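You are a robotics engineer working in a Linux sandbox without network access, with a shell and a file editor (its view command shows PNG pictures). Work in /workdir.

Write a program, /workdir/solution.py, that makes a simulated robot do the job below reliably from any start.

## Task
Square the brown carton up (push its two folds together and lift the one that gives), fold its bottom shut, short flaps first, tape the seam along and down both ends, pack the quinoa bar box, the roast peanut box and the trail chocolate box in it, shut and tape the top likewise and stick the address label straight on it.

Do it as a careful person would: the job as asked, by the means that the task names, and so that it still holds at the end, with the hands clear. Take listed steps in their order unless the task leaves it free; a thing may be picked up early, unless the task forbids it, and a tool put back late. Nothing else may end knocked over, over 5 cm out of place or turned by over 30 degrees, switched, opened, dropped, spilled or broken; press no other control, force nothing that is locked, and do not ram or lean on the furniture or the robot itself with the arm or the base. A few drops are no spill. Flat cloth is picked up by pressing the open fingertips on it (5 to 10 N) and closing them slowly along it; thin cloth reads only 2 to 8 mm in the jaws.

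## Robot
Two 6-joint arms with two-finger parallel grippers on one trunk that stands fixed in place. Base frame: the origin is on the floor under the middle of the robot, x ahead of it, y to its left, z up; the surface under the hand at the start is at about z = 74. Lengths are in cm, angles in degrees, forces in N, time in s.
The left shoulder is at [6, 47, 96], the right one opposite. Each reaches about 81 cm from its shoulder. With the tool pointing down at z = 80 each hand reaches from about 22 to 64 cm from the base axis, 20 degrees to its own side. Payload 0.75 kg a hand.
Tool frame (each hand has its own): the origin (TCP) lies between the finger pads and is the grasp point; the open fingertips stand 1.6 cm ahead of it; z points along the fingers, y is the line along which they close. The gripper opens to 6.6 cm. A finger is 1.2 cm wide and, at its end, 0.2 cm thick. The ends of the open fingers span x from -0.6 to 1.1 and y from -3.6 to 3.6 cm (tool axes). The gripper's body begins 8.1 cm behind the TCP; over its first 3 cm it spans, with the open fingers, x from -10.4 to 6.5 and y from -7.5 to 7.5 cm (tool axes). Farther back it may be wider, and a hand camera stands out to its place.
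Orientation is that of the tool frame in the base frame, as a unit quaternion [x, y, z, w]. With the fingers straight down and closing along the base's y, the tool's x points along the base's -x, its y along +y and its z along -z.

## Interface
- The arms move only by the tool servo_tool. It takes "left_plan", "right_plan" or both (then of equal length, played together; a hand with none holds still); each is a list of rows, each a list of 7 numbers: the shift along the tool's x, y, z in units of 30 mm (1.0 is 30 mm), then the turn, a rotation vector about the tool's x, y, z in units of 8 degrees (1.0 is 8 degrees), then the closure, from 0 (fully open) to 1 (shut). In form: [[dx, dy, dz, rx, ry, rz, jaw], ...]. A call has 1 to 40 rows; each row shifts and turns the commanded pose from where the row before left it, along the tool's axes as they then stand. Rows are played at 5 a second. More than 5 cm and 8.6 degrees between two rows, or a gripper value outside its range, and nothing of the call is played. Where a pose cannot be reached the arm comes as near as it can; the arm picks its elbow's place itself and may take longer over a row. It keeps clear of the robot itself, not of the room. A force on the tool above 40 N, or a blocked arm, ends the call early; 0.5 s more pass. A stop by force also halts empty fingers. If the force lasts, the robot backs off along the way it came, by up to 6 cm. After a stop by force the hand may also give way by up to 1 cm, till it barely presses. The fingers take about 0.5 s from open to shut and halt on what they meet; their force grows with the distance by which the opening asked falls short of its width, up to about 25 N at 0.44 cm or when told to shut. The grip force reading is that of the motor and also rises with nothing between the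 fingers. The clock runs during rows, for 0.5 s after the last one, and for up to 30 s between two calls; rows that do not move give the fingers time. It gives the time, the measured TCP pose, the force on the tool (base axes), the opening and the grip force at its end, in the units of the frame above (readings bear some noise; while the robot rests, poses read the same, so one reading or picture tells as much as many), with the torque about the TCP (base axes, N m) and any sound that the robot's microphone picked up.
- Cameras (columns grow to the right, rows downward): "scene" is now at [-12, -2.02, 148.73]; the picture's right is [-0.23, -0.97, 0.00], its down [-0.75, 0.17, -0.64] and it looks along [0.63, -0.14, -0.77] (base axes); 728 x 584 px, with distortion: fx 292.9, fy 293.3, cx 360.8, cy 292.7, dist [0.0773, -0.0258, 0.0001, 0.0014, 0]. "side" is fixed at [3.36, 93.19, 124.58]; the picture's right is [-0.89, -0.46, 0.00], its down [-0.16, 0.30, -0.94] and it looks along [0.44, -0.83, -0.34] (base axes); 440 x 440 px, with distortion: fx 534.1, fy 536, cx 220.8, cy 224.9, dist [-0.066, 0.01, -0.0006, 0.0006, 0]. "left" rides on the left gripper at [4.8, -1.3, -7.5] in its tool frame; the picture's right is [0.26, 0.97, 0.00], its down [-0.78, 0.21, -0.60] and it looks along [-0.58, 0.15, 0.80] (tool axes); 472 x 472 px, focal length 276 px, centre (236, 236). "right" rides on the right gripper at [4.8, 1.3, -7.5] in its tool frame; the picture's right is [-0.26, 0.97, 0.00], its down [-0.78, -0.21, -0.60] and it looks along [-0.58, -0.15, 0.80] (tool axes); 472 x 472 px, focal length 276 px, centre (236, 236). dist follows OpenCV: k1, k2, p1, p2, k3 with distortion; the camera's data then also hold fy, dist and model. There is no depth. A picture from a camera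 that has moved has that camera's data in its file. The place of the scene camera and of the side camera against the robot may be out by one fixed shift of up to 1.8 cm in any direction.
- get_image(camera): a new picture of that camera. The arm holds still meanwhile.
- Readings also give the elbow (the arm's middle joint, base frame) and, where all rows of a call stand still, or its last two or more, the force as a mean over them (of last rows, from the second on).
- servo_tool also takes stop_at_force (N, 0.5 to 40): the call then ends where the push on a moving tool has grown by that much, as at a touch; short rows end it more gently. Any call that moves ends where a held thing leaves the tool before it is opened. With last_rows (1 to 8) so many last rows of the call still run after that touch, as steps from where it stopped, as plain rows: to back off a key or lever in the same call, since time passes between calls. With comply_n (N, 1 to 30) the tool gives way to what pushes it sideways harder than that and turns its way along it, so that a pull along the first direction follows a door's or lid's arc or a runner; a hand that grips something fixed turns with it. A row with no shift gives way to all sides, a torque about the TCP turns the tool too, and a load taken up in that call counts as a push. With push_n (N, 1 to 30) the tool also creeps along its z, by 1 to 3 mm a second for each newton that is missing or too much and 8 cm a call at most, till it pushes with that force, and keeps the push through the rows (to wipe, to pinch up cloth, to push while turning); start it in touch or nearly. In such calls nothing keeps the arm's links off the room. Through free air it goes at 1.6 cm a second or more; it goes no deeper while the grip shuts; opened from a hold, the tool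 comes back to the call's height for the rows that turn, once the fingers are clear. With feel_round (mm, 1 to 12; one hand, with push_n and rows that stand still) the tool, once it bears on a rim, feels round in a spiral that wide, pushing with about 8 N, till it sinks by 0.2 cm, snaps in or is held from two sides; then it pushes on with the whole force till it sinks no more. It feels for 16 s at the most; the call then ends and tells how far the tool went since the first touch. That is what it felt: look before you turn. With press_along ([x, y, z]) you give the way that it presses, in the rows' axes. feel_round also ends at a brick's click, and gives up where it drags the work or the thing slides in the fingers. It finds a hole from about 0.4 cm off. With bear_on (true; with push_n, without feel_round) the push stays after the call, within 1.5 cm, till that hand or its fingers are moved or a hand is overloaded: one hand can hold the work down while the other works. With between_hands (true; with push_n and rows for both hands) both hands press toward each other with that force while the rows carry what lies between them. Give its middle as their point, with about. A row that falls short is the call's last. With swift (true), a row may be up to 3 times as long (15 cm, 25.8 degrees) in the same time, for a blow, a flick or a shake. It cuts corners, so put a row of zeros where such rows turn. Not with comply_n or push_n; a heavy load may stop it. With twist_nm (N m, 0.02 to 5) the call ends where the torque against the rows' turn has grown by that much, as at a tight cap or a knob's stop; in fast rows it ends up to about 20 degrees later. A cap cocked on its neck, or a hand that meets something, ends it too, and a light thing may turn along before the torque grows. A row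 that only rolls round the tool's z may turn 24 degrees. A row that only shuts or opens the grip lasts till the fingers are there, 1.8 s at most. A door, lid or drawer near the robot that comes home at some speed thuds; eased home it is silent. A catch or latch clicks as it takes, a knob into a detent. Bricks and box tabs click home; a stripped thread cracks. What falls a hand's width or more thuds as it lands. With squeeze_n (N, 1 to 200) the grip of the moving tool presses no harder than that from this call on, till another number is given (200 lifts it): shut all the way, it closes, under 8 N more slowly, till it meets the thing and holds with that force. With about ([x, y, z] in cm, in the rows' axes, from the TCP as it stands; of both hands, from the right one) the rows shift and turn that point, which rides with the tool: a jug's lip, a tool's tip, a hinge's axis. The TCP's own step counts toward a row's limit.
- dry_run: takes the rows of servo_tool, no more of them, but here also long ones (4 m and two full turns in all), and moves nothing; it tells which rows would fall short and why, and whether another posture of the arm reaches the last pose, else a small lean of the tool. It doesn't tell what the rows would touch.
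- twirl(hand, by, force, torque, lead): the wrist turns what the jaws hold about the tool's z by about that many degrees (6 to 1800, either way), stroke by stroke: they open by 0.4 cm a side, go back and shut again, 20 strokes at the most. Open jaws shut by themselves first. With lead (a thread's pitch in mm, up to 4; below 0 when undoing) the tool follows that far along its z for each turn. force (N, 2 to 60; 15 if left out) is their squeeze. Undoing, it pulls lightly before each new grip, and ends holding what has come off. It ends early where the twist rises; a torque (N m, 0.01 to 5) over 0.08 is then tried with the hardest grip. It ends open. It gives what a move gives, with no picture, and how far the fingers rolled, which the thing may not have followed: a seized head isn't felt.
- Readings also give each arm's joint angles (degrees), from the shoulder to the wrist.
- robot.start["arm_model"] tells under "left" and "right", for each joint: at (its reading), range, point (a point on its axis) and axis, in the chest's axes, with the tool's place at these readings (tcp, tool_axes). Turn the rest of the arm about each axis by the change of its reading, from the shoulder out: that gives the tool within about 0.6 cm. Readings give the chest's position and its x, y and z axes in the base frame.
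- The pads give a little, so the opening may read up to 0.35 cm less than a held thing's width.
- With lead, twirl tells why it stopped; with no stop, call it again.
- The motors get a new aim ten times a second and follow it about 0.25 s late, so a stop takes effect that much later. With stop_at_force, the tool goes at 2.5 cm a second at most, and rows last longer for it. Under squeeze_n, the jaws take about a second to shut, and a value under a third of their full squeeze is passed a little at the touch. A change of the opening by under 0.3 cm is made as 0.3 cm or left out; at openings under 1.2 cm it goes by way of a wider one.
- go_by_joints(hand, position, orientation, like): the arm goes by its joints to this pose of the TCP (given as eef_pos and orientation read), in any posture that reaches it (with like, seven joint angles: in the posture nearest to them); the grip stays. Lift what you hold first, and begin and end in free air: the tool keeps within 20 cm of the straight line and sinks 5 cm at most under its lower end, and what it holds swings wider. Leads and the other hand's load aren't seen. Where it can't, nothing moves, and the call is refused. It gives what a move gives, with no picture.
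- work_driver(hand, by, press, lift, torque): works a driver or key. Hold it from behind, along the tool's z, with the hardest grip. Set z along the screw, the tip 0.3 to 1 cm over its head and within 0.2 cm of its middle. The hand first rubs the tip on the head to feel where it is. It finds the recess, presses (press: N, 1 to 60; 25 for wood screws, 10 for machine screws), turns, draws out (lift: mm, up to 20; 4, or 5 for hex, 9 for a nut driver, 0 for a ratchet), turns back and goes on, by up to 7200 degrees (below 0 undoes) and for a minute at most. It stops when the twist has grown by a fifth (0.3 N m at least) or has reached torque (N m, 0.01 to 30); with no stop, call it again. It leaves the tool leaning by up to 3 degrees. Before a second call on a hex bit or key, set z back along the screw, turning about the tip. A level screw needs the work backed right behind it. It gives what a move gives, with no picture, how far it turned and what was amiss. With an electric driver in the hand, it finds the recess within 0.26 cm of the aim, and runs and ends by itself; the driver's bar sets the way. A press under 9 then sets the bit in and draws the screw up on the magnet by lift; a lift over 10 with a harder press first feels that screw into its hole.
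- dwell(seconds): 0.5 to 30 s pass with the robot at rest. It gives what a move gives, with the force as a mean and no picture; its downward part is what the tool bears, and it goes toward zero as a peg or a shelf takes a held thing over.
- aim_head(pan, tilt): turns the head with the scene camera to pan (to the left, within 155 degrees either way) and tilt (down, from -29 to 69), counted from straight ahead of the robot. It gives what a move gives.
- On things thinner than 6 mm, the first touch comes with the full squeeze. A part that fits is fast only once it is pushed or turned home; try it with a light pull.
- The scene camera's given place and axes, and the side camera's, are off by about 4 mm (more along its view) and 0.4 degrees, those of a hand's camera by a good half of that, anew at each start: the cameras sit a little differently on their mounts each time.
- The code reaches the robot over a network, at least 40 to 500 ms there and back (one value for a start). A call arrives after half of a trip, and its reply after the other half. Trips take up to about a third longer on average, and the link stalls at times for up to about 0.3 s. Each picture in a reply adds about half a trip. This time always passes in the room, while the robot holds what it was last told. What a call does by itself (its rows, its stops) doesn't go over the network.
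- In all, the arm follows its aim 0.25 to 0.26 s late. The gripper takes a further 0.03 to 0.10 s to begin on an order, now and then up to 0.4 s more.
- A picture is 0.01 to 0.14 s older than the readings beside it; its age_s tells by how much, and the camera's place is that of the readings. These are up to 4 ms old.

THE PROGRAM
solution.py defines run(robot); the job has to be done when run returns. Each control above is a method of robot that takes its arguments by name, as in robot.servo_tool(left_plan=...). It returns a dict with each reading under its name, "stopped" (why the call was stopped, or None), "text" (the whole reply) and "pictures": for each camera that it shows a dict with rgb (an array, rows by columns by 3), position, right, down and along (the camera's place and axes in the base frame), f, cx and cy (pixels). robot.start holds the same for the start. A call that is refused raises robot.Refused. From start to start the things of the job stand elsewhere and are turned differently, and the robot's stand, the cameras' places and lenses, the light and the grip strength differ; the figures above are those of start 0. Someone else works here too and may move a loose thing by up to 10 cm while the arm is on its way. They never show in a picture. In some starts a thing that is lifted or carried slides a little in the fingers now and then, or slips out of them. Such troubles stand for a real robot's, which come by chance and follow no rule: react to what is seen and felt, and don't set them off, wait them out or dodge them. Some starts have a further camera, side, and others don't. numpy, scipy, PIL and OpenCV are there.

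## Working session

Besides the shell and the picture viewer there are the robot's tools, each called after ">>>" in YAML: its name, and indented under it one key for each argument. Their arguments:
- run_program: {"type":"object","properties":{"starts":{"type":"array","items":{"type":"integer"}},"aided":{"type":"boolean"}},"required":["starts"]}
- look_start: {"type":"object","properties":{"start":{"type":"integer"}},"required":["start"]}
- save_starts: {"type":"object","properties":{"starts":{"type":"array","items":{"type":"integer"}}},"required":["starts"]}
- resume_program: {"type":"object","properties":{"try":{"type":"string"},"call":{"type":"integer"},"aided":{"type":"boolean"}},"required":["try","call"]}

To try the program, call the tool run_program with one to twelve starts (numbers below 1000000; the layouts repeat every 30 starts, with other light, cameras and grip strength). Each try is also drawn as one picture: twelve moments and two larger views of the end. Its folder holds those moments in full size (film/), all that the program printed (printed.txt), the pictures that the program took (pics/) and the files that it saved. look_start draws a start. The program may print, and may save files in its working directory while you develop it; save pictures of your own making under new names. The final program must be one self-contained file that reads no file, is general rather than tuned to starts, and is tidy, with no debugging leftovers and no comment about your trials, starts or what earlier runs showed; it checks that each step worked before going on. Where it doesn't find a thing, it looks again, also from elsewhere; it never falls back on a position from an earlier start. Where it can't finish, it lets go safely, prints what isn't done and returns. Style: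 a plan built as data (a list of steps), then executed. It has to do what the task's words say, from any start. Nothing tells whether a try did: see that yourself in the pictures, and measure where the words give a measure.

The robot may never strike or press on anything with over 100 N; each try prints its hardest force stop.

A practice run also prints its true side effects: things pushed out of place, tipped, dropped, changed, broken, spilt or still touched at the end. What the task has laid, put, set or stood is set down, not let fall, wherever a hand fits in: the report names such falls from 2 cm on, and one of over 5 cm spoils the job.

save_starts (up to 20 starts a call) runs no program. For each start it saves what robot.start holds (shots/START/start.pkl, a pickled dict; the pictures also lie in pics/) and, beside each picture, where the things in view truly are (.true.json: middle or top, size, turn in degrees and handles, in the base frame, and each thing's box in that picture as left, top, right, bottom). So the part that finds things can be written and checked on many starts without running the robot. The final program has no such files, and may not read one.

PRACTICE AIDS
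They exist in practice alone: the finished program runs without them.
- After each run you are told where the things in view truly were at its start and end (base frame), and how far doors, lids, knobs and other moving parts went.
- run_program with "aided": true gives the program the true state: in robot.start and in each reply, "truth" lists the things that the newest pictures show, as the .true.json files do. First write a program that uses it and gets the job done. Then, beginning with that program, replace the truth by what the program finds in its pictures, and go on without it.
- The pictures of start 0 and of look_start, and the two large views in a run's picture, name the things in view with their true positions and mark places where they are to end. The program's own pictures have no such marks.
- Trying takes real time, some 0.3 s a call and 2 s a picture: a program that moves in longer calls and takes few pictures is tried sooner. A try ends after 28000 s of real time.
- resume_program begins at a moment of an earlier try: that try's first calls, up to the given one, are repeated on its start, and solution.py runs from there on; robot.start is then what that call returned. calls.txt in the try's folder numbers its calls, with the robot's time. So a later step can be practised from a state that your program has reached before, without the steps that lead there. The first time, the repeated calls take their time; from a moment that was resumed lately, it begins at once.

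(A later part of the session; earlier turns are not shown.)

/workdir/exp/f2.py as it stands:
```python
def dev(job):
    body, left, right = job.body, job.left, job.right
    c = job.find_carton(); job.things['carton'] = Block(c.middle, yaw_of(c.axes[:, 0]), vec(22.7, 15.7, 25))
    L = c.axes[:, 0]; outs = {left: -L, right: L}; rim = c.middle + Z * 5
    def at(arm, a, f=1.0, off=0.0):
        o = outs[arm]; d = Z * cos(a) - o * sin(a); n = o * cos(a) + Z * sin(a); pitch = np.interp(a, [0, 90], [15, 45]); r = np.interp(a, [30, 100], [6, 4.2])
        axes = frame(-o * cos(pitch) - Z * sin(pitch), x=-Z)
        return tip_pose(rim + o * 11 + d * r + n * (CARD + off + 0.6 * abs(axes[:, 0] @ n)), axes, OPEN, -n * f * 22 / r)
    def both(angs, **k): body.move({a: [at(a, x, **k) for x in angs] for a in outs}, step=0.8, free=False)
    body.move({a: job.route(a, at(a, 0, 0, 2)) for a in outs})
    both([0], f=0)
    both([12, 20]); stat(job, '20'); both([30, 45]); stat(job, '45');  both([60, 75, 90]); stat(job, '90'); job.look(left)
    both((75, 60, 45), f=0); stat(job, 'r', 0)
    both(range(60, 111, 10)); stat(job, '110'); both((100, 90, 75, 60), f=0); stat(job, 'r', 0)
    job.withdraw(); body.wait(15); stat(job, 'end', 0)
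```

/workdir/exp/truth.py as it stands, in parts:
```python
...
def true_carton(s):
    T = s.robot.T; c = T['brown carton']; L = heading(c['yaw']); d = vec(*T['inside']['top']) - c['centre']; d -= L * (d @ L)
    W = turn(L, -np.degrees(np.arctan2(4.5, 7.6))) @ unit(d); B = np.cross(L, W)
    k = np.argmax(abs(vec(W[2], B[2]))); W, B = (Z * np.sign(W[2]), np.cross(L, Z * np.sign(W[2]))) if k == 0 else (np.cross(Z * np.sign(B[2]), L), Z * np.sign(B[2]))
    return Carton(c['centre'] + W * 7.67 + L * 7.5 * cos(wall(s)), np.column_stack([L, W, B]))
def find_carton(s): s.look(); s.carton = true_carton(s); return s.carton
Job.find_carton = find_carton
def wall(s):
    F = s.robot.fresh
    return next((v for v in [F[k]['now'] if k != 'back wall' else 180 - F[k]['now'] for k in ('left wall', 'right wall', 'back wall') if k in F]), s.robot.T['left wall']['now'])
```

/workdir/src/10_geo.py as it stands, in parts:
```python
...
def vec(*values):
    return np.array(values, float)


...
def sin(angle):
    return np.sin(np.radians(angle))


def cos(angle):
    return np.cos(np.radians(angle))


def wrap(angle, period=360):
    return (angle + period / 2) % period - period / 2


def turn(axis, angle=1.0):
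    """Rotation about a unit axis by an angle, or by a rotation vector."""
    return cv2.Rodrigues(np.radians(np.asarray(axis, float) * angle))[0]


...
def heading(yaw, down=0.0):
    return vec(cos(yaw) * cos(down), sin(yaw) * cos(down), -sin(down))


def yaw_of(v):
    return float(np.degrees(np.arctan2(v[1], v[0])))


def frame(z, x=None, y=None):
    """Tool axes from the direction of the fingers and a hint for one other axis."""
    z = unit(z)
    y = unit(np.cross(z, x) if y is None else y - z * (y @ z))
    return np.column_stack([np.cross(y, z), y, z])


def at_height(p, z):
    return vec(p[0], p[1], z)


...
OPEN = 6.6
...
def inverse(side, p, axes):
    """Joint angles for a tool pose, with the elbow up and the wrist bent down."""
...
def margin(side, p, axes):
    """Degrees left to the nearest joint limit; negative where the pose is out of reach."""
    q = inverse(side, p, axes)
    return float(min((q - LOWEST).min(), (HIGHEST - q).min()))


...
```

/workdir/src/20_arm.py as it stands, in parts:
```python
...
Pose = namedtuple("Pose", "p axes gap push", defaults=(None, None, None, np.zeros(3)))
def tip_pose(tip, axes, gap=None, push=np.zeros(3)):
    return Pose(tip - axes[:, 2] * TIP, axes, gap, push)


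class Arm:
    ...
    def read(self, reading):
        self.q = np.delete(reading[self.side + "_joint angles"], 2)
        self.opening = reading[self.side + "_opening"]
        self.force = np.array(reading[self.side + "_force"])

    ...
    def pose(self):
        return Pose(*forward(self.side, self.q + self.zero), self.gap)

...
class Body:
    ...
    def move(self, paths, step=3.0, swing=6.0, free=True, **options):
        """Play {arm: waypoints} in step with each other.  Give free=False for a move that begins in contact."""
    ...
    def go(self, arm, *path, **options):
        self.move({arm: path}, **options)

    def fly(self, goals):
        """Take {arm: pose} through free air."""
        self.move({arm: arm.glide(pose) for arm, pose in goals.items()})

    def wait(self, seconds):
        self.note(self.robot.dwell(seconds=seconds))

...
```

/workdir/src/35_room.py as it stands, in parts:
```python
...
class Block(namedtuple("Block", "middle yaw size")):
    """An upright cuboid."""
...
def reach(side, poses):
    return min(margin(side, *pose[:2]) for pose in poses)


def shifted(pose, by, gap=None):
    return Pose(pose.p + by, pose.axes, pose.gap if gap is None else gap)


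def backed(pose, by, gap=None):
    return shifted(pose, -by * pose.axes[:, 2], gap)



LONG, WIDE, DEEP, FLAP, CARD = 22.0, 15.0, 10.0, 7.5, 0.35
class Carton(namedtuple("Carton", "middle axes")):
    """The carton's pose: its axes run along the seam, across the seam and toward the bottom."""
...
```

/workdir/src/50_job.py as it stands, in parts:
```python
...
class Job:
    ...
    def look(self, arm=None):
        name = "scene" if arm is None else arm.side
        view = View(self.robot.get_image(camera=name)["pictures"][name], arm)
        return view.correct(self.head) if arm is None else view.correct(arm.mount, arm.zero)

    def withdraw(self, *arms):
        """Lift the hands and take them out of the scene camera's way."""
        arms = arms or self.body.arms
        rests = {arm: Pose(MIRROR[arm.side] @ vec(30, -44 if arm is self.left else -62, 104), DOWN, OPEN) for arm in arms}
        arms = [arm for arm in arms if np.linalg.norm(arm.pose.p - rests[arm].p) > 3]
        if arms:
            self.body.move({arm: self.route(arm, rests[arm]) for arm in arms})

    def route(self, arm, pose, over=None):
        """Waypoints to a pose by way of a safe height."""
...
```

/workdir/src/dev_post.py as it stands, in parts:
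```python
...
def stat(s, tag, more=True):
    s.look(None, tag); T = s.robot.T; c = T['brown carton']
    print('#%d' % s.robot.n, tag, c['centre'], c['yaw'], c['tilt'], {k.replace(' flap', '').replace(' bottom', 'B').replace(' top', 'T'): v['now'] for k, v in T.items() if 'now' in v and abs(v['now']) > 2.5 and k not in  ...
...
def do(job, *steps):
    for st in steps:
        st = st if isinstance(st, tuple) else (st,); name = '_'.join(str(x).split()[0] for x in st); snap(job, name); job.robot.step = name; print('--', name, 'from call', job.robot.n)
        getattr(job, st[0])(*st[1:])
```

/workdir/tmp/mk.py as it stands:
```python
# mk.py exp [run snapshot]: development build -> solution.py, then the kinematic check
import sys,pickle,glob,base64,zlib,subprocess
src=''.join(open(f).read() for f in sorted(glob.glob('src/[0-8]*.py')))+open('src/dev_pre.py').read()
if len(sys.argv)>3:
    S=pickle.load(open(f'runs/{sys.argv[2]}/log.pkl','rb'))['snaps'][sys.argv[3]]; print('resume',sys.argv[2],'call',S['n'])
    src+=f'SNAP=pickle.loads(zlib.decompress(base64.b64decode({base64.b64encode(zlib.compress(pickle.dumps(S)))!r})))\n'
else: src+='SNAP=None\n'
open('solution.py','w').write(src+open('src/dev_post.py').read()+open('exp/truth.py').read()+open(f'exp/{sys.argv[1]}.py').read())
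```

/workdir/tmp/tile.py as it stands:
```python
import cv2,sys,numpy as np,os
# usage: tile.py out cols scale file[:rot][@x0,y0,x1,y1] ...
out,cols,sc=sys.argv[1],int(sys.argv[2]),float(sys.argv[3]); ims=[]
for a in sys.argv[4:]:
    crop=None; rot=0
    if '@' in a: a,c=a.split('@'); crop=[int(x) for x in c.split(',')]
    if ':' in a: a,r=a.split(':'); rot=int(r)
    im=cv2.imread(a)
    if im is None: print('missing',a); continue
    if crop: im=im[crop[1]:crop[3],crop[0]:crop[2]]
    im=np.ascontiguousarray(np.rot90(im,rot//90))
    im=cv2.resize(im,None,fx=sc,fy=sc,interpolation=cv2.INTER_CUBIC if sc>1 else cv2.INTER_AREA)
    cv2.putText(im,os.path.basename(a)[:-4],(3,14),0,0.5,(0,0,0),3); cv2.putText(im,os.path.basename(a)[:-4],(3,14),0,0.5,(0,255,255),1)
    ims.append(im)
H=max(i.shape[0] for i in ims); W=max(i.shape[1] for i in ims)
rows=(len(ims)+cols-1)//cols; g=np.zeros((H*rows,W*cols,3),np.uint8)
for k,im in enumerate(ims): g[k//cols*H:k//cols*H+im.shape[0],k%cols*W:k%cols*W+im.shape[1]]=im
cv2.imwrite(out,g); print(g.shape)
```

>>> resume_program:
  try: "028_start3"
  call: 138
  aided: true

```text
start 3: the program ran to its end; ended at 334 s after 19 calls; force stops 0; side effects: none; picture: runs/030_start3/film.png
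truly, at the start (base frame, cm): brown carton middle [51.4, -16.3, 74.2], turned -88.0 degrees; quinoa bar box middle [41.2, 2.2, 75.9], turned -38.0 degrees; brown carton inside top [46.9, -16.4, 81.8], turned -88.0 degrees; roast peanut box middle [41.7, 12.8, 76.0], turned -13.0 degrees; trail chocolate box middle [53.0, 5.4, 75.5], turned -83.0 degrees; address label middle [62.7, 4.5, 81.5], turned -84.0 degrees; brown carton back wall middle [51.9, -31.2, 75.1], turned to 178.0 degrees (shut 90.0, open 0.0); brown carton back bottom flap middle [43.0, -31.5, 75.1], turned to 0.0 degrees (shut 90.0, open 0.0); brown carton right bottom flap middle [43.5, -35.0, 74.4], turned to -0.0 degrees (shut 90.0, open 0.0); brown carton back top flap middle [60.7, -31.0, 75.1], turned to 0.0 degrees (shut 90.0, open 0.0); red tape gun middle [51.3, -49.6, 76.9], turned 15.0 degrees; brown carton front bottom flap middle [42.5, -16.5, 74.2], turned to 0.0 degrees (shut 90.0, open 0.0); brown carton left wall middle [51.3, -12.8, 74.8], turned to 2.0 degrees (shut 90.0, open 0.0); brown carton left bottom flap middle [42.8, -13.0, 74.8], turned to 0.0 degrees (shut 90.0, open 0.0); brown carton front top flap middle [60.3, -16.0, 74.2], turned to 0.0 degrees (shut 90.0, open 0.0); brown carton left top flap middle [59.8, -12.5, 74.8], turned to 0.0 degrees (shut 90.0, open 0.0)
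truly, at the end (base frame, cm): brown carton middle [36.3, -9.3, 86.6], turned -87.0 degrees; quinoa bar box middle [46.2, 27.0, 75.9], turned -90.0 degrees; brown carton inside top [43.9, -8.9, 91.1], turned -87.0 degrees; roast peanut box middle [36.9, 26.8, 76.0], turned -90.0 degrees; trail chocolate box middle [56.0, 27.2, 75.5], turned -90.0 degrees; address label middle [62.7, 4.5, 81.5], turned -84.0 degrees; red tape gun middle [51.3, -49.6, 76.9], turned 15.0 degrees
truly, parts that move: brown carton back wall turns from 90 (shut) to 0 (open) degrees: 178 at the start, 90.7 to 178 on the way, 91.3 at the end; brown carton back bottom flap turns from 90 (shut) to 0 (open) degrees: 0 at the start, 0 to 0 on the way, -0 at the end; brown carton right bottom flap turns from 90 (shut) to 0 (open) degrees: -0 at the start, -0 to 107.4 on the way, 56.4 at the end; brown carton back top flap turns from 90 (shut) to 0 (open) degrees: 0 at the start, 0 to 0 on the way, 0 at the end; brown carton front bottom flap turns from 90 (shut) to 0 (open) degrees: 0 at the start, 0 to 0 on the way, 0 at the end; brown carton left wall turns from 90 (shut) to 0 (open) degrees: 2 at the start, 2 to 89.3 on the way, 88.7 at the end; brown carton left bottom flap turns from 90 (shut) to 0 (open) degrees: 0 at the start, 0 to 114.2 on the way, 63.2 at the end; brown carton front top flap turns from 90 (shut) to 0 (open) degrees: 0 at the start, 0 to 1.5 on the way, 0.9 at the end
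#143 20 [36.3, -9.4, 86.6] -87.0 90 {'rightB': 17.8, 'left wall': 89.3, 'leftB': 17.8} L tip[43.9  0.  97.2] lag[-0.2 -0.1  0.2] F[-3.  6.  1.] R tip[ 44.6 -18.7  97.6] lag[-0.2  0.1 -0.3] F[ 0. -4. -1.]
#145 45 [36.2, -9.4, 86.6] -87.0 90 {'rightB': 42.0, 'left wall': 89.3, 'leftB': 42.0} L tip[44.  -2.  96.1] lag[-0.2  0.  -0.1] F[-3.  5.  5.] R tip[ 44.5 -16.6  96.5] lag[-0.3 -0.2 -0.5] F[-1. -1.  3.]
#147 90 [36.1, -9.4, 86.6] -87.0 90 {'rightB': 85.1, 'left wall': 89.3, 'leftB': 91.8} L tip[43.6 -3.1 92.1] lag[0.1 0.3 0.2] F[-4.  3.  4.] R tip[ 44.2 -15.4  92.6] lag[ 0.1 -0.5 -0.2] F[-3.  1.  4.]
#150 r [36.4, -9.4, 86.6] -87.0 90 {'rightB': 42.4, 'left wall': 89.0, 'leftB': 47.6} 
#152 110 [36.3, -9.4, 86.6] -87.0 90 {'rightB': 107.4, 'left wall': 89.0, 'leftB': 114.2} L tip[43.5 -2.8 90.5] lag[0.3 0.2 0.5] F[ 0. -2.  5.] R tip[ 44.4 -16.   91. ] lag[-0.1 -0.  -0. ] F[0. 2. 5.]
#154 r [36.3, -9.3, 86.6] -87.0 90 {'rightB': 56.4, 'left wall': 88.7, 'leftB': 63.2} 
#157 end [36.3, -9.3, 86.6] -87.0 90 {'rightB': 56.4, 'left wall': 88.7, 'leftB': 63.2} 
end at call 157
```

```bash
cd /workdir && python3 - <<'E'
s=open('exp/f2.py').read()
s=s.replace("np.interp(a, [0, 90], [15, 45]); r = np.interp(a, [30, 100], [6, 4.2])","np.interp(a, [0, 90, 140], [15, 45, 64]); r = np.interp(a, [30, 100, 135], [6, 4.2, 3.6])")
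i=s.index("    body.move({a: job.route(a")
s=s[:i]+'''    body.move({a: job.route(a, at(a, 45, 0, 2)) for a in outs})
    both([55], f=0)
    both(range(70, 121, 10)); body.wait(10); stat(job, '120+10'); both((110, 100, 90, 75, 60), f=0); stat(job, 'r', 0)
    both(range(80, 121, 10)); body.wait(25); stat(job, '120+25'); both((110, 100, 90, 75, 60), f=0); stat(job, 'r', 0)
    both(range(80, 141, 10)); stat(job, '140'); job.look(left); both((130, 120, 110, 100, 90, 75, 60), f=0); stat(job, 'r', 0)
    job.withdraw(); body.wait(15); stat(job, 'end', 0)
'''
open('exp/f2.py','w').write(s)
E
python3 tmp/mk.py f2 030_start3 end && python3 tmp/fake.py | tail -3
```

```text
resume 030_start3 call 157
kinematics ok
```

>>> resume_program:
  try: "030_start3"
  call: 157
  aided: true

```text
start 3: the program ran to its end; ended at 412 s after 21 calls; force stops 0; side effects: none; picture: runs/031_start3/film.png
truly, at the start (base frame, cm): brown carton middle [51.4, -16.3, 74.2], turned -88.0 degrees; quinoa bar box middle [41.2, 2.2, 75.9], turned -38.0 degrees; brown carton inside top [46.9, -16.4, 81.8], turned -88.0 degrees; roast peanut box middle [41.7, 12.8, 76.0], turned -13.0 degrees; trail chocolate box middle [53.0, 5.4, 75.5], turned -83.0 degrees; address label middle [62.7, 4.5, 81.5], turned -84.0 degrees; brown carton back wall middle [51.9, -31.2, 75.1], turned to 178.0 degrees (shut 90.0, open 0.0); brown carton back bottom flap middle [43.0, -31.5, 75.1], turned to 0.0 degrees (shut 90.0, open 0.0); brown carton right bottom flap middle [43.5, -35.0, 74.4], turned to -0.0 degrees (shut 90.0, open 0.0); brown carton back top flap middle [60.7, -31.0, 75.1], turned to 0.0 degrees (shut 90.0, open 0.0); red tape gun middle [51.3, -49.6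, 76.9], turned 15.0 degrees; brown carton front bottom flap middle [42.5, -16.5, 74.2], turned to 0.0 degrees (shut 90.0, open 0.0); brown carton left wall middle [51.3, -12.8, 74.8], turned to 2.0 degrees (shut 90.0, open 0.0); brown carton left bottom flap middle [42.8, -13.0, 74.8], turned to 0.0 degrees (shut 90.0, open 0.0); brown carton front top flap middle [60.3, -16.0, 74.2], turned to 0.0 degrees (shut 90.0, open 0.0); brown carton left top flap middle [59.8, -12.5, 74.8], turned to 0.0 degrees (shut 90.0, open 0.0)
truly, at the end (base frame, cm): brown carton middle [36.1, -9.5, 86.6], turned -86.0 degrees; quinoa bar box middle [46.2, 27.0, 75.9], turned -90.0 degrees; brown carton inside top [43.8, -9.0, 91.1], turned -86.0 degrees; roast peanut box middle [36.9, 26.8, 76.0], turned -90.0 degrees; trail chocolate box middle [56.0, 27.2, 75.5], turned -90.0 degrees; address label middle [62.7, 4.5, 81.5], turned -84.0 degrees; red tape gun middle [51.3, -49.6, 76.9], turned 15.0 degrees
truly, parts that move: brown carton back wall turns from 90 (shut) to 0 (open) degrees: 178 at the start, 89.6 to 178 on the way, 89.6 at the end; brown carton back bottom flap turns from 90 (shut) to 0 (open) degrees: 0 at the start, 0 to 0.2 on the way, 0.2 at the end; brown carton right bottom flap turns from 90 (shut) to 0 (open) degrees: -0 at the start, -0 to 143 on the way, 78.6 at the end; brown carton back top flap turns from 90 (shut) to 0 (open) degrees: 0 at the start, 0 to 0 on the way, 0 at the end; brown carton front bottom flap turns from 90 (shut) to 0 (open) degrees: 0 at the start, -0.4 to 0 on the way, -0.4 at the end; brown carton left wall turns from 90 (shut) to 0 (open) degrees: 2 at the start, 2 to 90.4 on the way, 90.4 at the end; brown carton left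 bottom flap turns from 90 (shut) to 0 (open) degrees: 0 at the start, 0 to 142.8 on the way, 82.6 at the end; brown carton front top flap turns from 90 (shut) to 0 (open) degrees: 0 at the start, 0 to 1.5 on the way, 1 at the end
#163 120+10 [36.2, -9.3, 86.6] -87.0 90 {'rightB': 122.2, 'left wall': 88.6, 'leftB': 131.1} L tip[43.3 -2.  89.6] lag[0.3 0.1 0.8] F[-4.  1.  2.] R tip[ 44.6 -16.6  90.1] lag[-0.3  0.3  0.3] F[-3.  2.  3.]
#165 r [36.2, -9.3, 86.6] -87.0 90 {'rightB': 73.1, 'left wall': 89.2, 'leftB': 78.8} 
#168 120+25 [36.2, -9.3, 86.6] -87.0 90 {'rightB': 122.5, 'left wall': 89.2, 'leftB': 132.1} L tip[43.5 -1.8 89.6] lag[ 0.1 -0.1  0.9] F[-4.  1.  2.] R tip[ 44.6 -16.5  90.2] lag[-0.3  0.2  0.2] F[-3.  0.  3.]
#170 r [36.2, -9.3, 86.6] -87.0 90 {'rightB': 73.7, 'left wall': 89.2, 'leftB': 79.8} 
#172 140 [36.2, -9.4, 86.7] -87.0 90 {'rightB': 142.7, 'left wall': 89.6, 'leftB': 142.8} L tip[43.4 -1.4 89.1] lag[0.1 0.2 0.3] F[-4.  0.  2.] R tip[ 44.7 -17.5  89.3] lag[-0.3  0.5  0.1] F[-5.  0.  3.]
#175 r [36.1, -9.5, 86.6] -86.0 90 {'rightB': 78.6, 'left wall': 90.4, 'leftB': 82.6} 
#178 end [36.1, -9.5, 86.6] -86.0 90 {'rightB': 78.6, 'left wall': 90.4, 'leftB': 82.6} 
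end at call 178
```

```bash
cd /workdir && cat > tmp/k3.py <<'E'
exec(''.join(open(f).read() for f in ('src/10_geo.py','src/20_arm.py','src/35_room.py')))
np.set_printoptions(precision=0,suppress=True,linewidth=170)
def gun(roller,t,g,flip=1,al=55):
    u=-Z*cos(g)-t*sin(g); w=np.cross(Z,t); v=np.cross(w,u)
    return Pose(roller-18.45*u+3.25*v-1.0*w,frame(u*cos(al)-w*sin(al),y=v*flip),0)
for cx,cy in ((42.5,-6.5),(42.5,-12),(42.5,-16.5),(37,-16.5),(37,-20)):
  for top in (92,85):
    print('centre',cx,cy,'top',top)
    for psi in (120,135,150,165,180):
        t=heading(psi); c=vec(cx,cy,top); out=[]
        for name,p,gs in (('first',[c-t*12.55-Z*5.5,c-t*12.55],range(-90,20,5)),('top',[c-t*11+Z*1.2,c+t*11+Z*1.2],range(-40,100,5)),('last',[c+t*12.55,c+t*12.55-Z*5.5],range(30,130,5))):
            ok=[g for g in gs if min(margin('right',*gun(x,t,g)[:2]) for x in p)>2]
            out.append(f'{name} {ok[0]}..{ok[-1]}' if ok else name+' none')
        print('  ',psi,*out,inverse('right',*gun(c,t,10)[:2]))
E
python3 tmp/k3.py | awk 'NR<=24 || (NR>36 && NR<=48)'
```

```text
centre 42.5 -6.5 top 92
   120 first -90..15 top -40..30 last 30..30 [  57.   10.   85.  -42.   43. -138.]
   135 first -80..10 top -40..90 last 30..75 [  52.    7.   89.  -23.   31. -165.]
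   150 first -30..15 top -30..95 last 30..105 [ 46.   6.  90.  12.  29. 154.]
   165 first 0..15 top -5..95 last 30..120 [ 41.   9.  87.  38.  39. 120.]
   180 first 10..15 top 10..65 last 45..120 [ 36.  13.  80.  49.  53. 103.]
centre 42.5 -6.5 top 85
   120 first -85..15 top -40..40 last 30..35 [  57.   13.   95.  -54.   35. -123.]
   135 first -65..5 top -40..80 last 30..70 [  52.   10.   99.  -35.   20. -150.]
   150 first -35..15 top -40..95 last 30..90 [ 46.   9. 100.  20.  17. 145.]
   165 first -10..15 top -10..95 last 30..105 [ 41.  11.  97.  51.  30. 105.]
   180 first 5..15 top 5..60 last 40..105 [36. 16. 90. 57. 46. 89.]
centre 42.5 -12 top 92
   120 first -90..15 top -40..60 last 30..50 [  53.    2.   96.  -41.   38. -140.]
   135 first -75..15 top -40..95 last 30..95 [  47.   -1.   99.  -15.   28. -174.]
   150 first -35..15 top -35..95 last 30..115 [ 40.  -1.  98.  23.  29. 140.]
   165 first -5..15 top -10..95 last 35..120 [ 34.   2.  95.  44.  42. 111.]
   180 first 5..15 top 5..70 last 30..115 [30.  8. 88. 52. 57. 95.]
centre 42.5 -12 top 85
   120 first -85..15 top -40..65 last 30..55 [  53.    5.  106.  -55.   30. -123.]
   135 first -65..10 top -40..95 last 30..80 [  47.    2.  109.  -27.   15. -161.]
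   150 first -40..15 top -40..95 last 30..100 [ 40.   3. 108.  38.  18. 124.]
   165 first -15..15 top -15..95 last 30..105 [ 34.   5. 105.  57.  33.  94.]
   180 first 0..15 top 0..70 last 30..105 [30. 10. 98. 60. 50. 82.]
centre 37 -16.5 top 92
   120 first -90..15 top -40..90 last 30..75 [  56.  -11.  110.  -45.   39. -135.]
   135 first -90..15 top -40..95 last 30..105 [  48.  -14.  113.  -19.   27. -170.]
   150 first -60..15 top -40..95 last 30..115 [ 40. -14. 113.  23.  28. 140.]
   165 first -25..15 top -30..95 last 30..120 [ 33. -11. 110.  46.  41. 108.]
   180 first -10..15 top -10..70 last 30..115 [ 28.  -6. 104.  54.  57.  91.]
centre 37 -16.5 top 85
   120 first -90..15 top -40..80 last 30..70 [  56.   -8.  120.  -60.   31. -116.]
   135 first -75..10 top -40..95 last 30..90 [  48.  -10.  123.  -35.   15. -152.]
   150 first -55..15 top -40..95 last 30..100 [ 40. -10. 123.  41.  16. 120.]
   165 first -35..15 top -40..95 last 30..105 [ 33.  -7. 120.  61.  33.  89.]
   180 first -15..15 top -20..65 last 40..100 [ 28.  -2. 114.  63.  50.  77.]
```

```bash
cd /workdir && python3 - <<'E'
s=open('src/50_job.py').read()
s+='''
    # ------------------------------------------------------------ flaps

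    def standing(self):
        """Find the upright carton; gives the middle of its upper rim and the direction of the seam."""
        carton = self.find_carton()
        self.things["carton"] = Block(carton.middle, yaw_of(carton.axes[:, 0]), vec(LONG + 1, WIDE + 1, DEEP + 2 * FLAP))
        return carton.middle + Z * DEEP / 2, wrap(yaw_of(carton.axes[:, 0]) - 130, 180) + 130

    def swing(self, spot, seam):
        """Take the carton by a long flap and set it on a spot with its seam in a given direction."""
        arm = self.right
        rim, yaw = self.standing()

        def pinch(middle, yaw, flip):
            return Pose(at_height(middle + heading(yaw + 90) * (WIDE + CARD) / 2, rim[2] + FLAP - 2.2),
                        frame(-Z, x=flip * heading(yaw)), OPEN)

        flip = max((1, -1), key=lambda f: reach("right", [pinch(rim, yaw, f), pinch(spot, seam, f)]))
        first, last = pinch(rim, yaw, flip), pinch(spot, seam, flip)
        self.body.go(arm, *self.route(arm, backed(first, 5)))
        self.body.go(arm, first, step=1.2)
        self.body.go(arm, Pose(gap=0.0), squeeze_n=14); stat(self, 'pinched'); print(arm.opening)
        way = [shifted(pinch(rim + (spot - rim) * t, yaw + (seam - yaw) * t, flip), 0.8 * Z, 0.0) for t in np.linspace(0, 1, 7)]
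        self.body.go(arm, *way, last._replace(gap=0.0), step=1.2, swing=4, free=False)
        self.body.go(arm, Pose(gap=OPEN), free=False)
        self.body.go(arm, backed(last, 5))
        self.withdraw(arm); stat(self, 'swung', 0)

    def fold(self, short):
        """Fold two opposite flaps in at once, so that the carton stays where it is."""
        rim, yaw = self.standing()
        out = heading(yaw if short else yaw - 90)
        outs, half, moment = {self.left: out, self.right: -out}, (LONG if short else WIDE) / 2, 22 if short else 30

        def press(arm, angle, share=1.0, off=0.0):
            up, normal = Z * cos(angle) - outs[arm] * sin(angle), outs[arm] * cos(angle) + Z * sin(angle)
            pitch = np.interp(angle, [0, 90, 140], [15, 45 if short else 35, 64])
            radius = np.interp(angle, [30, 100, 135], [6, 4.2, 3.6]) if short else 5.5
            axes = frame(-outs[arm] * cos(pitch) - Z * sin(pitch), x=-Z)
            tip = rim + outs[arm] * half + up * radius + normal * (CARD + off + 0.6 * abs(axes[:, 0] @ normal))
            return tip_pose(tip, axes, OPEN, -normal * share * moment / radius)

        def play(stages, **options):
            self.body.move({arm: [press(arm, *stage) for stage in stages] for arm in outs}, **options)

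        last = 140 if short else 90
        self.body.move({arm: self.route(arm, press(arm, 0, 0, 3)) for arm in outs})
        play([(0, 0)] + [(angle,) for angle in range(10, last + 1, 10)], step=0.8); stat(self, 'folded')
        self.body.wait(7)
        play([(angle, 0) for angle in range(last - 10, last - 61, -10)] + [(last - 60, 0, 2)], step=1.0, free=False)
        self.withdraw(); stat(self, 'let', 0)

    # ------------------------------------------------------------ taping

    def gun_grip(self):
        gun = self.things["gun"]
        return Pose(at_height(gun.middle + gun.axes @ vec(-4.3, -1.8, 0), 75.9),
                    frame(heading(gun.yaw, 55), y=gun.axes[:, 1]), OPEN)

    def take_gun(self):
        arm, grip = self.right, self.gun_grip()
        self.body.go(arm, *self.route(arm, backed(grip, 7)))
        self.body.go(arm, grip, step=1.0)
        self.body.go(arm, Pose(gap=0.0), squeeze_n=200)
        gun = self.things["gun"]
        arm.lever = grip.axes.T @ (gun.middle + gun.axes @ vec(14.15, -5.05, 0) - grip.p)
        self.body.go(arm, shifted(grip, 6 * Z, 0.0), step=1.0, free=False); stat(self, 'gun'); print(arm.opening, self.robot.T['red tape gun'])

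    def rolling(self, roller, way, lean, push=np.zeros(3)):
        """The right hand's pose with the gun's roller at a place; the gun leans by an angle toward its way."""
        forward_ = -Z * cos(lean) - way * sin(lean)
        side = np.cross(Z, way)
        axes = frame(forward_ * cos(55) - side * sin(55), y=np.cross(side, forward_))
        return Pose(roller - axes @ self.right.lever, axes, 0.0, push)
'''
open('src/50_job.py','w').write(s)
E
cat > exp/f2.py <<'E'
def dev(job):
    do(job,('swing',vec(42,-12,0),160),('fold',False),'take_gun')
    body, left, right = job.body, job.left, job.right
    rim, yaw = job.standing(); t = heading(yaw); top = rim + Z * 0.5
    body.go(right, Pose(vec(42,-52,100)), Pose(vec(40,-45,112)))
    body.fly({right: job.rolling(top - 13*t + 12*Z, t, 10)}); stat(job,'over'); job.look(right); print(job.robot.T['red tape gun'], right.pose.p, right.pose.axes.round(2).tolist())
E
sed -i "s/name = '_'.join(str(x).split()\[0\] for x in st)/name = '_'.join(str(x).split()[0] for x in st if not isinstance(x, np.ndarray))/" src/dev_post.py
python3 tmp/mk.py f2 031_start3 end && python3 tmp/fake.py | tail -3
```

```text
resume 031_start3 call 178
>> #189 Trouble('the left arm cannot reach that far') [('fold', 723), ('move', 220)]  L tip[ 29.9  44.1 102.4] lag[0. 0. 0.] F[ 3. -0.  1.] R tip[ 30.  -62.  102.4] lag[0. 0. 0.] F[-2. -0. -2.]
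end at call 189
```

```bash
cd /workdir && python3 - <<'E'
s=open('src/50_job.py').read()
s=s.replace("""        self.body.go(arm, backed(last, 5))
""","""        self.body.go(arm, backed(last, 5))
        self.carton = Carton(at_height(spot, self.carton.middle[2]), turn(Z, seam - yaw) @ self.carton.axes)
""")
open('src/50_job.py','w').write(s)
s=open('exp/truth.py').read()
s=s.replace("def find_carton(s): s.look(); s.carton = true_carton(s); return s.carton","def find_carton(s):\n    s.look()\n    if 'FAKE' not in globals() or not hasattr(s, 'carton'): s.carton = true_carton(s)\n    return s.carton")
open('exp/truth.py','w').write(s)
E
python3 tmp/mk.py f2 031_start3 end && python3 tmp/fake.py | tail -3
```

```text
resume 031_start3 call 178
kinematics ok
```

>>> resume_program:
  try: "031_start3"
  call: 178
  aided: true

```text
start 3: the program ran to its end; ended at 446 s after 13 calls; force stops 0; side effects: parcel back bottom is still touched; parcel front bottom is still touched; picture: runs/032_start3/film.png
truly, at the start (base frame, cm): brown carton middle [51.4, -16.3, 74.2], turned -88.0 degrees; quinoa bar box middle [41.2, 2.2, 75.9], turned -38.0 degrees; brown carton inside top [46.9, -16.4, 81.8], turned -88.0 degrees; roast peanut box middle [41.7, 12.8, 76.0], turned -13.0 degrees; trail chocolate box middle [53.0, 5.4, 75.5], turned -83.0 degrees; address label middle [62.7, 4.5, 81.5], turned -84.0 degrees; brown carton back wall middle [51.9, -31.2, 75.1], turned to 178.0 degrees (shut 90.0, open 0.0); brown carton back bottom flap middle [43.0, -31.5, 75.1], turned to 0.0 degrees (shut 90.0, open 0.0); brown carton right bottom flap middle [43.5, -35.0, 74.4], turned to -0.0 degrees (shut 90.0, open 0.0); brown carton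 back top flap middle [60.7, -31.0, 75.1], turned to 0.0 degrees (shut 90.0, open 0.0); red tape gun middle [51.3, -49.6, 76.9], turned 15.0 degrees; brown carton front bottom flap middle [42.5, -16.5, 74.2], turned to 0.0 degrees (shut 90.0, open 0.0); brown carton left wall middle [51.3, -12.8, 74.8], turned to 2.0 degrees (shut 90.0, open 0.0); brown carton left bottom flap middle [42.8, -13.0, 74.8], turned to 0.0 degrees (shut 90.0, open 0.0); brown carton front top flap middle [60.3, -16.0, 74.2], turned to 0.0 degrees (shut 90.0, open 0.0); brown carton left top flap middle [59.8, -12.5, 74.8], turned to 0.0 degrees (shut 90.0, open 0.0)
truly, at the end (base frame, cm): brown carton middle [39.3, -17.2, 86.6], turned -21.0 degrees; quinoa bar box middle [46.2, 27.0, 75.9], turned -90.0 degrees; brown carton inside top [42.1, -10.0, 91.1], turned -21.0 degrees; roast peanut box middle [36.9, 26.8, 76.0], turned -90.0 degrees; trail chocolate box middle [56.0, 27.2, 75.5], turned -90.0 degrees; address label middle [62.7, 4.5, 81.5], turned -84.0 degrees; brown carton front bottom flap middle [39.4, -16.8, 95.5], turned to 5.8 degrees (shut 90.0, open 0.0); brown carton back bottom flap middle [45.1, -3.1, 95.5], turned to 2.2 degrees (shut 90.0, open 0.0); brown carton back wall middle [45.2, -3.0, 86.6], turned to 91.1 degrees (shut 90.0, open 0.0); brown carton right bottom flap middle [49.2, -12.7, 92.1], turned to 78.7 degrees (shut 90.0, open 0.0); brown carton left bottom flap middle [35.3, -7.4, 91.8], turned to 82.2 degrees (shut 90.0, open 0.0); brown carton right wall middle [52.7, -14.1, 86.6], turned to 88.9 degrees (shut 90.0, open 0.0); brown carton front top flap middle [39.3, -17.2, 77.8], turned to -1.5 degrees (shut 90.0, open 0.0); brown carton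 back top flap middle [45.2, -3.0, 77.8], turned to 1.2 degrees (shut 90.0, open 0.0); brown carton left wall middle [31.8, -5.9, 86.6], turned to 88.9 degrees (shut 90.0, open 0.0); brown carton right top flap middle [52.6, -14.2, 78.2], turned to -0.0 degrees (shut 90.0, open 0.0)
truly, parts that move: brown carton back wall turns from 90 (shut) to 0 (open) degrees: 178 at the start, 89.6 to 178 on the way, 91.1 at the end; brown carton back bottom flap turns from 90 (shut) to 0 (open) degrees: 0 at the start, 0 to 2.2 on the way, 2.2 at the end; brown carton right bottom flap turns from 90 (shut) to 0 (open) degrees: -0 at the start, -0 to 143 on the way, 78.7 at the end; brown carton back top flap turns from 90 (shut) to 0 (open) degrees: 0 at the start, 0 to 1.2 on the way, 1.2 at the end; brown carton front bottom flap turns from 90 (shut) to 0 (open) degrees: 0 at the start, -2.1 to 5.8 on the way, 5.8 at the end; brown carton left wall turns from 90 (shut) to 0 (open) degrees: 2 at the start, 2 to 90.4 on the way, 88.9 at the end; brown carton left bottom flap turns from 90 (shut) to 0 (open) degrees: 0 at the start, 0 to 142.8 on the way, 82.2 at the end; brown carton front top flap turns from 90 (shut) to 0 (open) degrees: 0 at the start, -1.5 to 1.4 on the way, -1.5 at the end
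-- swing_160 from call 178
#183 pinched [35.9, -9.5, 86.6] -86.0 90 {'rightB': 78.6, 'left wall': 90.2, 'leftB': 82.5} L tip[ 29.8  44.1 102.4] lag[ 0.2 -0.1 -0. ] F[ 2. -1.  1.] R tip[36.  -9.6 94.1] lag[-0.   0.1  0.5] F[-0. -0.  1.]
0.28
#188 swung [39.0, -20.1, 86.6] -19.0 90 {'rightB': 78.3, 'left wall': 89.9, 'leftB': 82.3} 
-- fold_False from call 188
>> #191 Trouble('the move was stopped: stopped in row 18 (left hand): the arm was blocked (hand on something outside); the commanded pose is now the measured one') [('fold', 725), ('play', 721), ('move', 227)] raise Trouble("the move was stopped: " + reply["stopped"]) L tip[50.  -4.3 93.9] lag[0. 0. 0.] F[ 6. -1.  0.] R tip[ 42.3 -18.6  94.1] lag[0. 0. 0.] F[ 2. -1. -0.]
end at call 191
```

```bash
cd /workdir && python3 - <<'E'
s=open('src/50_job.py').read()
s=s.replace('''    # ------------------------------------------------------------ taping
''','''    def crease(self, gap=1.7):
        """Nip each short flap against its wall, so that it stays down."""
        rim, yaw = self.standing()
        outs, flips = {self.left: heading(yaw), self.right: -heading(yaw)}, {}

        def nip(arm, gap, off=0.0, up=0.0, flip=None):
            inward = Z * cos(70) - outs[arm] * sin(70)
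            outer = rim + outs[arm] * (LONG / 2 + CARD + off) + Z * (up - 3)
            axes = frame(-outs[arm] * cos(70) - Z * sin(70), y=inward * (flip or flips[arm]))
            return tip_pose(outer + inward * gap / 2, axes, gap)

        def play(stages, **options):
            self.body.move({arm: [nip(arm, *stage) for stage in stages] for arm in outs}, **options)

        for arm in outs:
            flips[arm] = max((1, -1), key=lambda flip: reach(arm.side, [nip(arm, OPEN, 3, 6, flip), nip(arm, gap, 0, 0, flip)]))
        self.body.move({arm: self.route(arm, nip(arm, OPEN, 3, 6)) for arm in outs})
        play([(OPEN, 1.5, 2), (OPEN, 1.2, 0)], step=0.8); stat(self, 'in')
        play([(g, (g - gap) / 4) for g in np.linspace(OPEN, gap, 9)[1:]], free=False, squeeze_n=200); stat(self, 'nipped'); print(self.left.opening, self.right.opening)
        self.body.wait(8); stat(self, 'held', 0)
        play([(g, (g - gap) / 4) for g in np.linspace(gap, OPEN, 6)[1:]] + [(OPEN, 1.5, 2), (OPEN, 3, 6)], step=1.2, free=False)
        self.withdraw(); stat(self, 'let', 0)

    # ------------------------------------------------------------ taping
''')
open('src/50_job.py','w').write(s)
s=open('exp/f2.py').read()
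s=s.replace("do(job,('swing'","do(job,'crease',('swing'")
open('exp/f2.py','w').write(s)
E
python3 tmp/mk.py f2 031_start3 end && python3 tmp/fake.py | tail -3
```

```text
resume 031_start3 call 178
kinematics ok
```

>>> resume_program:
  try: "031_start3"
  call: 178
  aided: true

```text
start 3: the program ran to its end; ended at 424 s after 5 calls; force stops 0; side effects: parcel right is still touched; parcel left is still touched; parcel left bottom is still touched; parcel right bottom is still touched; picture: runs/033_start3/film.png
truly, at the start (base frame, cm): brown carton middle [51.4, -16.3, 74.2], turned -88.0 degrees; quinoa bar box middle [41.2, 2.2, 75.9], turned -38.0 degrees; brown carton inside top [46.9, -16.4, 81.8], turned -88.0 degrees; roast peanut box middle [41.7, 12.8, 76.0], turned -13.0 degrees; trail chocolate box middle [53.0, 5.4, 75.5], turned -83.0 degrees; address label middle [62.7, 4.5, 81.5], turned -84.0 degrees; brown carton back wall middle [51.9, -31.2, 75.1], turned to 178.0 degrees (shut 90.0, open 0.0); brown carton back bottom flap middle [43.0, -31.5, 75.1], turned to 0.0 degrees (shut 90.0, open 0.0); brown carton right bottom flap middle [43.5, -35.0, 74.4], turned to -0.0 degrees (shut 90.0, open 0.0); brown carton back top flap middle [60.7, -31.0, 75.1], turned to 0.0 degrees (shut 90.0, open 0.0); red tape gun middle [51.3, -49.6, 76.9], turned 15.0 degrees; brown carton front bottom flap middle [42.5, -16.5, 74.2], turned to 0.0 degrees (shut 90.0, open 0.0); brown carton left wall middle [51.3, -12.8, 74.8], turned to 2.0 degrees (shut 90.0, open 0.0); brown carton left bottom flap middle [42.8, -13.0, 74.8], turned to 0.0 degrees (shut 90.0, open 0.0); brown carton front top flap middle [60.3, -16.0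, 74.2], turned to 0.0 degrees (shut 90.0, open 0.0); brown carton left top flap middle [59.8, -12.5, 74.8], turned to 0.0 degrees (shut 90.0, open 0.0)
truly, at the end (base frame, cm): brown carton middle [36.3, -9.4, 86.6], turned -86.0 degrees; quinoa bar box middle [46.2, 27.0, 75.9], turned -90.0 degrees; roast peanut box middle [36.9, 26.8, 76.0], turned -90.0 degrees; trail chocolate box middle [56.0, 27.2, 75.5], turned -90.0 degrees; address label middle [62.7, 4.5, 81.5], turned -84.0 degrees; brown carton right bottom flap middle [44.6, -17.9, 88.2], turned to 146.0 degrees (shut 90.0, open 0.0); brown carton left bottom flap middle [43.4, 0.1, 88.2], turned to 145.0 degrees (shut 90.0, open 0.0); brown carton right wall middle [44.8, -20.0, 86.6], turned to 90.0 degrees (shut 90.0, open 0.0); brown carton left wall middle [43.2, 2.3, 86.6], turned to 90.0 degrees (shut 90.0, open 0.0); brown carton right top flap middle [44.8, -20.0, 78.2], turned to -0.0 degrees (shut 90.0, open 0.0); brown carton left top flap middle [43.2, 2.3, 78.2], turned to -0.0 degrees (shut 90.0, open 0.0); brown carton back wall middle [51.6, -8.3, 86.6], turned to 90.0 degrees (shut 90.0, open 0.0); brown carton front bottom flap middle [36.3, -9.4, 95.5], turned to -0.4 degrees (shut 90.0, open 0.0); brown carton back bottom flap middle [51.6, -8.3, 95.5], turned to 0.2 degrees (shut 90.0, open 0.0); brown carton back top flap middle [51.6, -8.3, 77.8], turned to 1.4 degrees (shut 90.0, open 0.0); brown carton front top flap middle [36.3, -9.4, 77.8], turned to 0.2 degrees (shut 90.0, open 0.0)
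truly, parts that move: brown carton back wall turns from 90 (shut) to 0 (open) degrees: 178 at the start, 89.6 to 178 on the way, 90 at the end; brown carton back bottom flap turns from 90 (shut) to 0 (open) degrees: 0 at the start, 0 to 0.2 on the way, 0.2 at the end; brown carton right bottom flap turns from 90 (shut) to 0 (open) degrees: -0 at the start, -0 to 146.1 on the way, 146 at the end; brown carton back top flap turns from 90 (shut) to 0 (open) degrees: 0 at the start, 0 to 1.4 on the way, 1.4 at the end; brown carton front bottom flap turns from 90 (shut) to 0 (open) degrees: 0 at the start, -0.4 to 0 on the way, -0.4 at the end; brown carton left wall turns from 90 (shut) to 0 (open) degrees: 2 at the start, 2 to 90.4 on the way, 90 at the end; brown carton left bottom flap turns from 90 (shut) to 0 (open) degrees: 0 at the start, 0 to 145 on the way, 145 at the end; brown carton front top flap turns from 90 (shut) to 0 (open) degrees: 0 at the start, 0 to 1 on the way, 0.2 at the end
-- crease from call 178
#182 in [36.1, -9.5, 86.6] -86.0 90 {'rightB': 97.8, 'left wall': 90.4, 'leftB': 93.8} L tip[43.   0.5 90. ] lag[ 0.1  0.  -0.3] F[ 1. -1.  3.] R tip[ 44.6 -18.5  89.8] lag[-0.2  0.2 -0.1] F[ 0. -0.  3.]
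>> #183 Trouble('the move was stopped: stopped in row 8 (left hand): the held thing left the tool; the commanded pose is now the measured one') [('crease', 748), ('play', 742), ('move', 227)] raise Trouble("the move was stopped: " + reply["stopped"]) L tip[43.1  1.4 89.5] lag[0. 0. 0.] F[ 3. -3.  2.] R tip[ 44.9 -19.6  89. ] lag[0. 0. 0.] F[2. 2. 3.]
end at call 183
```

```bash
cd /workdir && python3 - <<'E'
s=open('src/50_job.py').read()
i=s.index("    def crease(self"); j=s.index("    # ------------------------------------------------------------ taping")
s=s[:i]+s[j:]
s=s.replace("[0, 90, 140], [15, 45 if short else 35, 64]","[0, 90, 145], [15, 45 if short else 35, 68]")
s=s.replace("last = 140 if short else 90","last = 145 if short else 90").replace("for angle in range(10, last + 1, 10)], step=0.8)","for angle in np.linspace(10, last, last // 10)], step=0.8)")
s=s.replace("self.body.wait(7)","self.body.wait(12)")
s=s.replace("self.withdraw(); stat(self, 'let', 0)","stat(self, 'let', 0); self.withdraw()")
open('src/50_job.py','w').write(s)
s=open('exp/f2.py').read()
s=s.replace("'crease'","('fold',True)")
open('exp/f2.py','w').write(s)
E
python3 tmp/mk.py f2 028_start3 end && python3 tmp/fake.py | tail -3
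```

```text
resume 028_start3 call 138
kinematics ok
```

>>> resume_program:
  try: "028_start3"
  call: 138
  aided: true

```text
start 3: the program ran to its end; ended at 401 s after 36 calls; force stops 0; side effects: parcel gun is still touched; picture: runs/034_start3/film.png
truly, at the start (base frame, cm): brown carton middle [51.4, -16.3, 74.2], turned -88.0 degrees; quinoa bar box middle [41.2, 2.2, 75.9], turned -38.0 degrees; brown carton inside top [46.9, -16.4, 81.8], turned -88.0 degrees; roast peanut box middle [41.7, 12.8, 76.0], turned -13.0 degrees; trail chocolate box middle [53.0, 5.4, 75.5], turned -83.0 degrees; address label middle [62.7, 4.5, 81.5], turned -84.0 degrees; brown carton back wall middle [51.9, -31.2, 75.1], turned to 178.0 degrees (shut 90.0, open 0.0); brown carton back bottom flap middle [43.0, -31.5, 75.1], turned to 0.0 degrees (shut 90.0, open 0.0); brown carton right bottom flap middle [43.5, -35.0, 74.4], turned to -0.0 degrees (shut 90.0, open 0.0); brown carton back top flap middle [60.7, -31.0, 75.1], turned to 0.0 degrees (shut 90.0, open 0.0); red tape gun middle [51.3, -49.6, 76.9], turned 15.0 degrees; brown carton front bottom flap middle [42.5, -16.5, 74.2], turned to 0.0 degrees (shut 90.0, open 0.0); brown carton left wall middle [51.3, -12.8, 74.8], turned to 2.0 degrees (shut 90.0, open 0.0); brown carton left bottom flap middle [42.8, -13.0, 74.8], turned to 0.0 degrees (shut 90.0, open 0.0); brown carton front top flap middle [60.3, -16.0, 74.2], turned to 0.0 degrees (shut 90.0, open 0.0); brown carton left top flap middle [59.8, -12.5, 74.8], turned to 0.0 degrees (shut 90.0, open 0.0)
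truly, at the end (base frame, cm): brown carton middle [39.0, -19.7, 86.6], turned -18.0 degrees; quinoa bar box middle [46.2, 27.0, 75.9], turned -90.0 degrees; brown carton inside top [41.4, -12.4, 91.1], turned -18.0 degrees; roast peanut box middle [36.9, 26.8, 76.0], turned -90.0 degrees; trail chocolate box middle [56.0, 27.2, 75.5], turned -90.0 degrees; address label middle [62.7, 4.5, 81.5], turned -84.0 degrees; red tape gun middle [56.6, -17.0, 119.0], turned -18.0 degrees; brown carton back bottom flap middle [43.3, -8.2, 94.0], turned to 53.1 degrees (shut 90.0, open 0.0); brown carton right bottom flap middle [48.6, -14.7, 91.4], turned to 88.4 degrees (shut 90.0, open 0.0); brown carton front bottom flap middle [39.9, -16.8, 94.0], turned to 53.1 degrees (shut 90.0, open 0.0); brown carton right wall middle [52.2, -16.0, 86.6], turned to 88.3 degrees (shut 90.0, open 0.0); brown carton left bottom flap middle [34.6, -10.2, 91.4], turned to 89.0 degrees (shut 90.0, open 0.0); brown carton back wall middle [44.2, -5.3, 86.6], turned to 91.7 degrees (shut 90.0, open 0.0); brown carton left wall middle [31.0, -8.9, 86.6], turned to 88.3 degrees (shut 90.0, open 0.0)
truly, parts that move: brown carton back wall turns from 90 (shut) to 0 (open) degrees: 178 at the start, 88.9 to 178 on the way, 91.7 at the end; brown carton back bottom flap turns from 90 (shut) to 0 (open) degrees: 0 at the start, -0.7 to 90.3 on the way, 53.1 at the end; brown carton right bottom flap turns from 90 (shut) to 0 (open) degrees: -0 at the start, -0 to 146 on the way, 88.4 at the end; brown carton back top flap turns from 90 (shut) to 0 (open) degrees: 0 at the start, -0.4 to 0.4 on the way, 0.1 at the end; brown carton front bottom flap turns from 90 (shut) to 0 (open) degrees: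 0 at the start, -2 to 90.3 on the way, 53.1 at the end; brown carton left wall turns from 90 (shut) to 0 (open) degrees: 2 at the start, 2 to 91.1 on the way, 88.3 at the end; brown carton left bottom flap turns from 90 (shut) to 0 (open) degrees: 0 at the start, 0 to 147 on the way, 89 at the end; brown carton front top flap turns from 90 (shut) to 0 (open) degrees: 0 at the start, 0 to 2.6 on the way, 1.9 at the end
-- fold_True from call 138
#142 folded [36.4, -9.7, 86.6] -88.0 90 {'rightB': 145.8, 'left wall': 91.1, 'leftB': 147.0} L tip[44.4 -0.9 89.5] lag[-0.7 -0.2 -0.3] F[-4.  1.  3.] R tip[ 44.7 -17.7  89.3] lag[-0.4  0.2 -0.1] F[-5.  0.  4.]
#145 let [36.2, -9.7, 86.6] -88.0 90 {'rightB': 88.5, 'left wall': 90.3, 'leftB': 89.1} 
-- swing_160 from call 146
#151 pinched [36.1, -9.7, 86.6] -88.0 90 {'rightB': 88.4, 'left wall': 90.3, 'leftB': 89.0} L tip[ 29.9  44.2 102.5] lag[ 0.2 -0.2 -0.1] F[ 3. -1.  1.] R tip[36.1 -9.8 94.2] lag[-0.   0.1  0.3] F[-1. -2.  1.]
0.28
#156 swung [39.0, -19.8, 86.6] -19.0 90 {'rightB': 88.1, 'left wall': 89.9, 'leftB': 88.7} 
-- fold_False from call 156
#160 folded [39.0, -19.8, 86.6] -18.0 90 {'backB': 90.3, 'rightB': 90.0, 'frontB': 90.3, 'left wall': 88.4, 'leftB': 90.0, 'frontT': 2.6} L tip[ 41.9 -11.   92.7] lag[ 0.2  0.3 -0.2] F[-6.  6.  8.] R tip[ 41.1 -14.3  92.7] lag[-0.2 -0.1 -0.3] F[-3. -2.  9.]
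#163 let [39.0, -19.7, 86.6] -18.0 90 {'backB': 53.1, 'rightB': 88.4, 'frontB': 53.1, 'left wall': 88.3, 'leftB': 89.0} 
-- take_gun from call 164
#169 gun [39.0, -19.7, 86.6] -18.0 90 {'backB': 53.1, 'rightB': 88.4, 'frontB': 53.1, 'left wall': 88.3, 'leftB': 89.0} L tip[ 29.8  44.1 102.8] lag[ 0.2 -0.1 -0.4] F[ 2. -1.  1.] R tip[ 47.9 -52.   79.6] lag[ 0.6 -0.2  0.9] F[ 3.  0. -7.]
2.19 {'name': 'red tape gun', 'centre': [51.0, -48.9, 81.7], 'size': [30.7, 12.5, 5.8], 'yaw': 18.0, 'tilt': 1, 'foot_top_z': [78.4, 85.0], 'handles': [[42.6, -53.4, 81.9]]}
#173 over [39.0, -19.7, 86.6] -18.0 90 {'backB': 53.1, 'rightB': 88.4, 'frontB': 53.1, 'left wall': 88.3, 'leftB': 89.0} L tip[ 29.8  44.1 102.8] lag[ 0.2 -0.1 -0.4] F[4. 0. 1.] R tip[ 55.1 -14.5 122.2] lag[-0.2  0.1 -0.3] F[-7. -3. -9.]
{'name': 'red tape gun', 'centre': [56.6, -17.0, 119.0], 'size': [30.7, 12.5, 5.8], 'yaw': -18.0, 'tilt': 90, 'foot_top_z': [102.7, 135.2], 'handles': [[53.4, -16.0, 127.8]]} [ 54.5 -15.7 123.1] [[0.05, 0.94, 0.35], [0.59, -0.31, 0.75], [0.81, 0.16, -0.57]]
end at call 174
```

```bash
cd /workdir && python3 tmp/tile.py tmp/a.png 2 1.4 runs/034_start3/173sover.png@150,0,620,400 runs/034_start3/174r.png:180
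```

```text
(661, 1322, 3)
```

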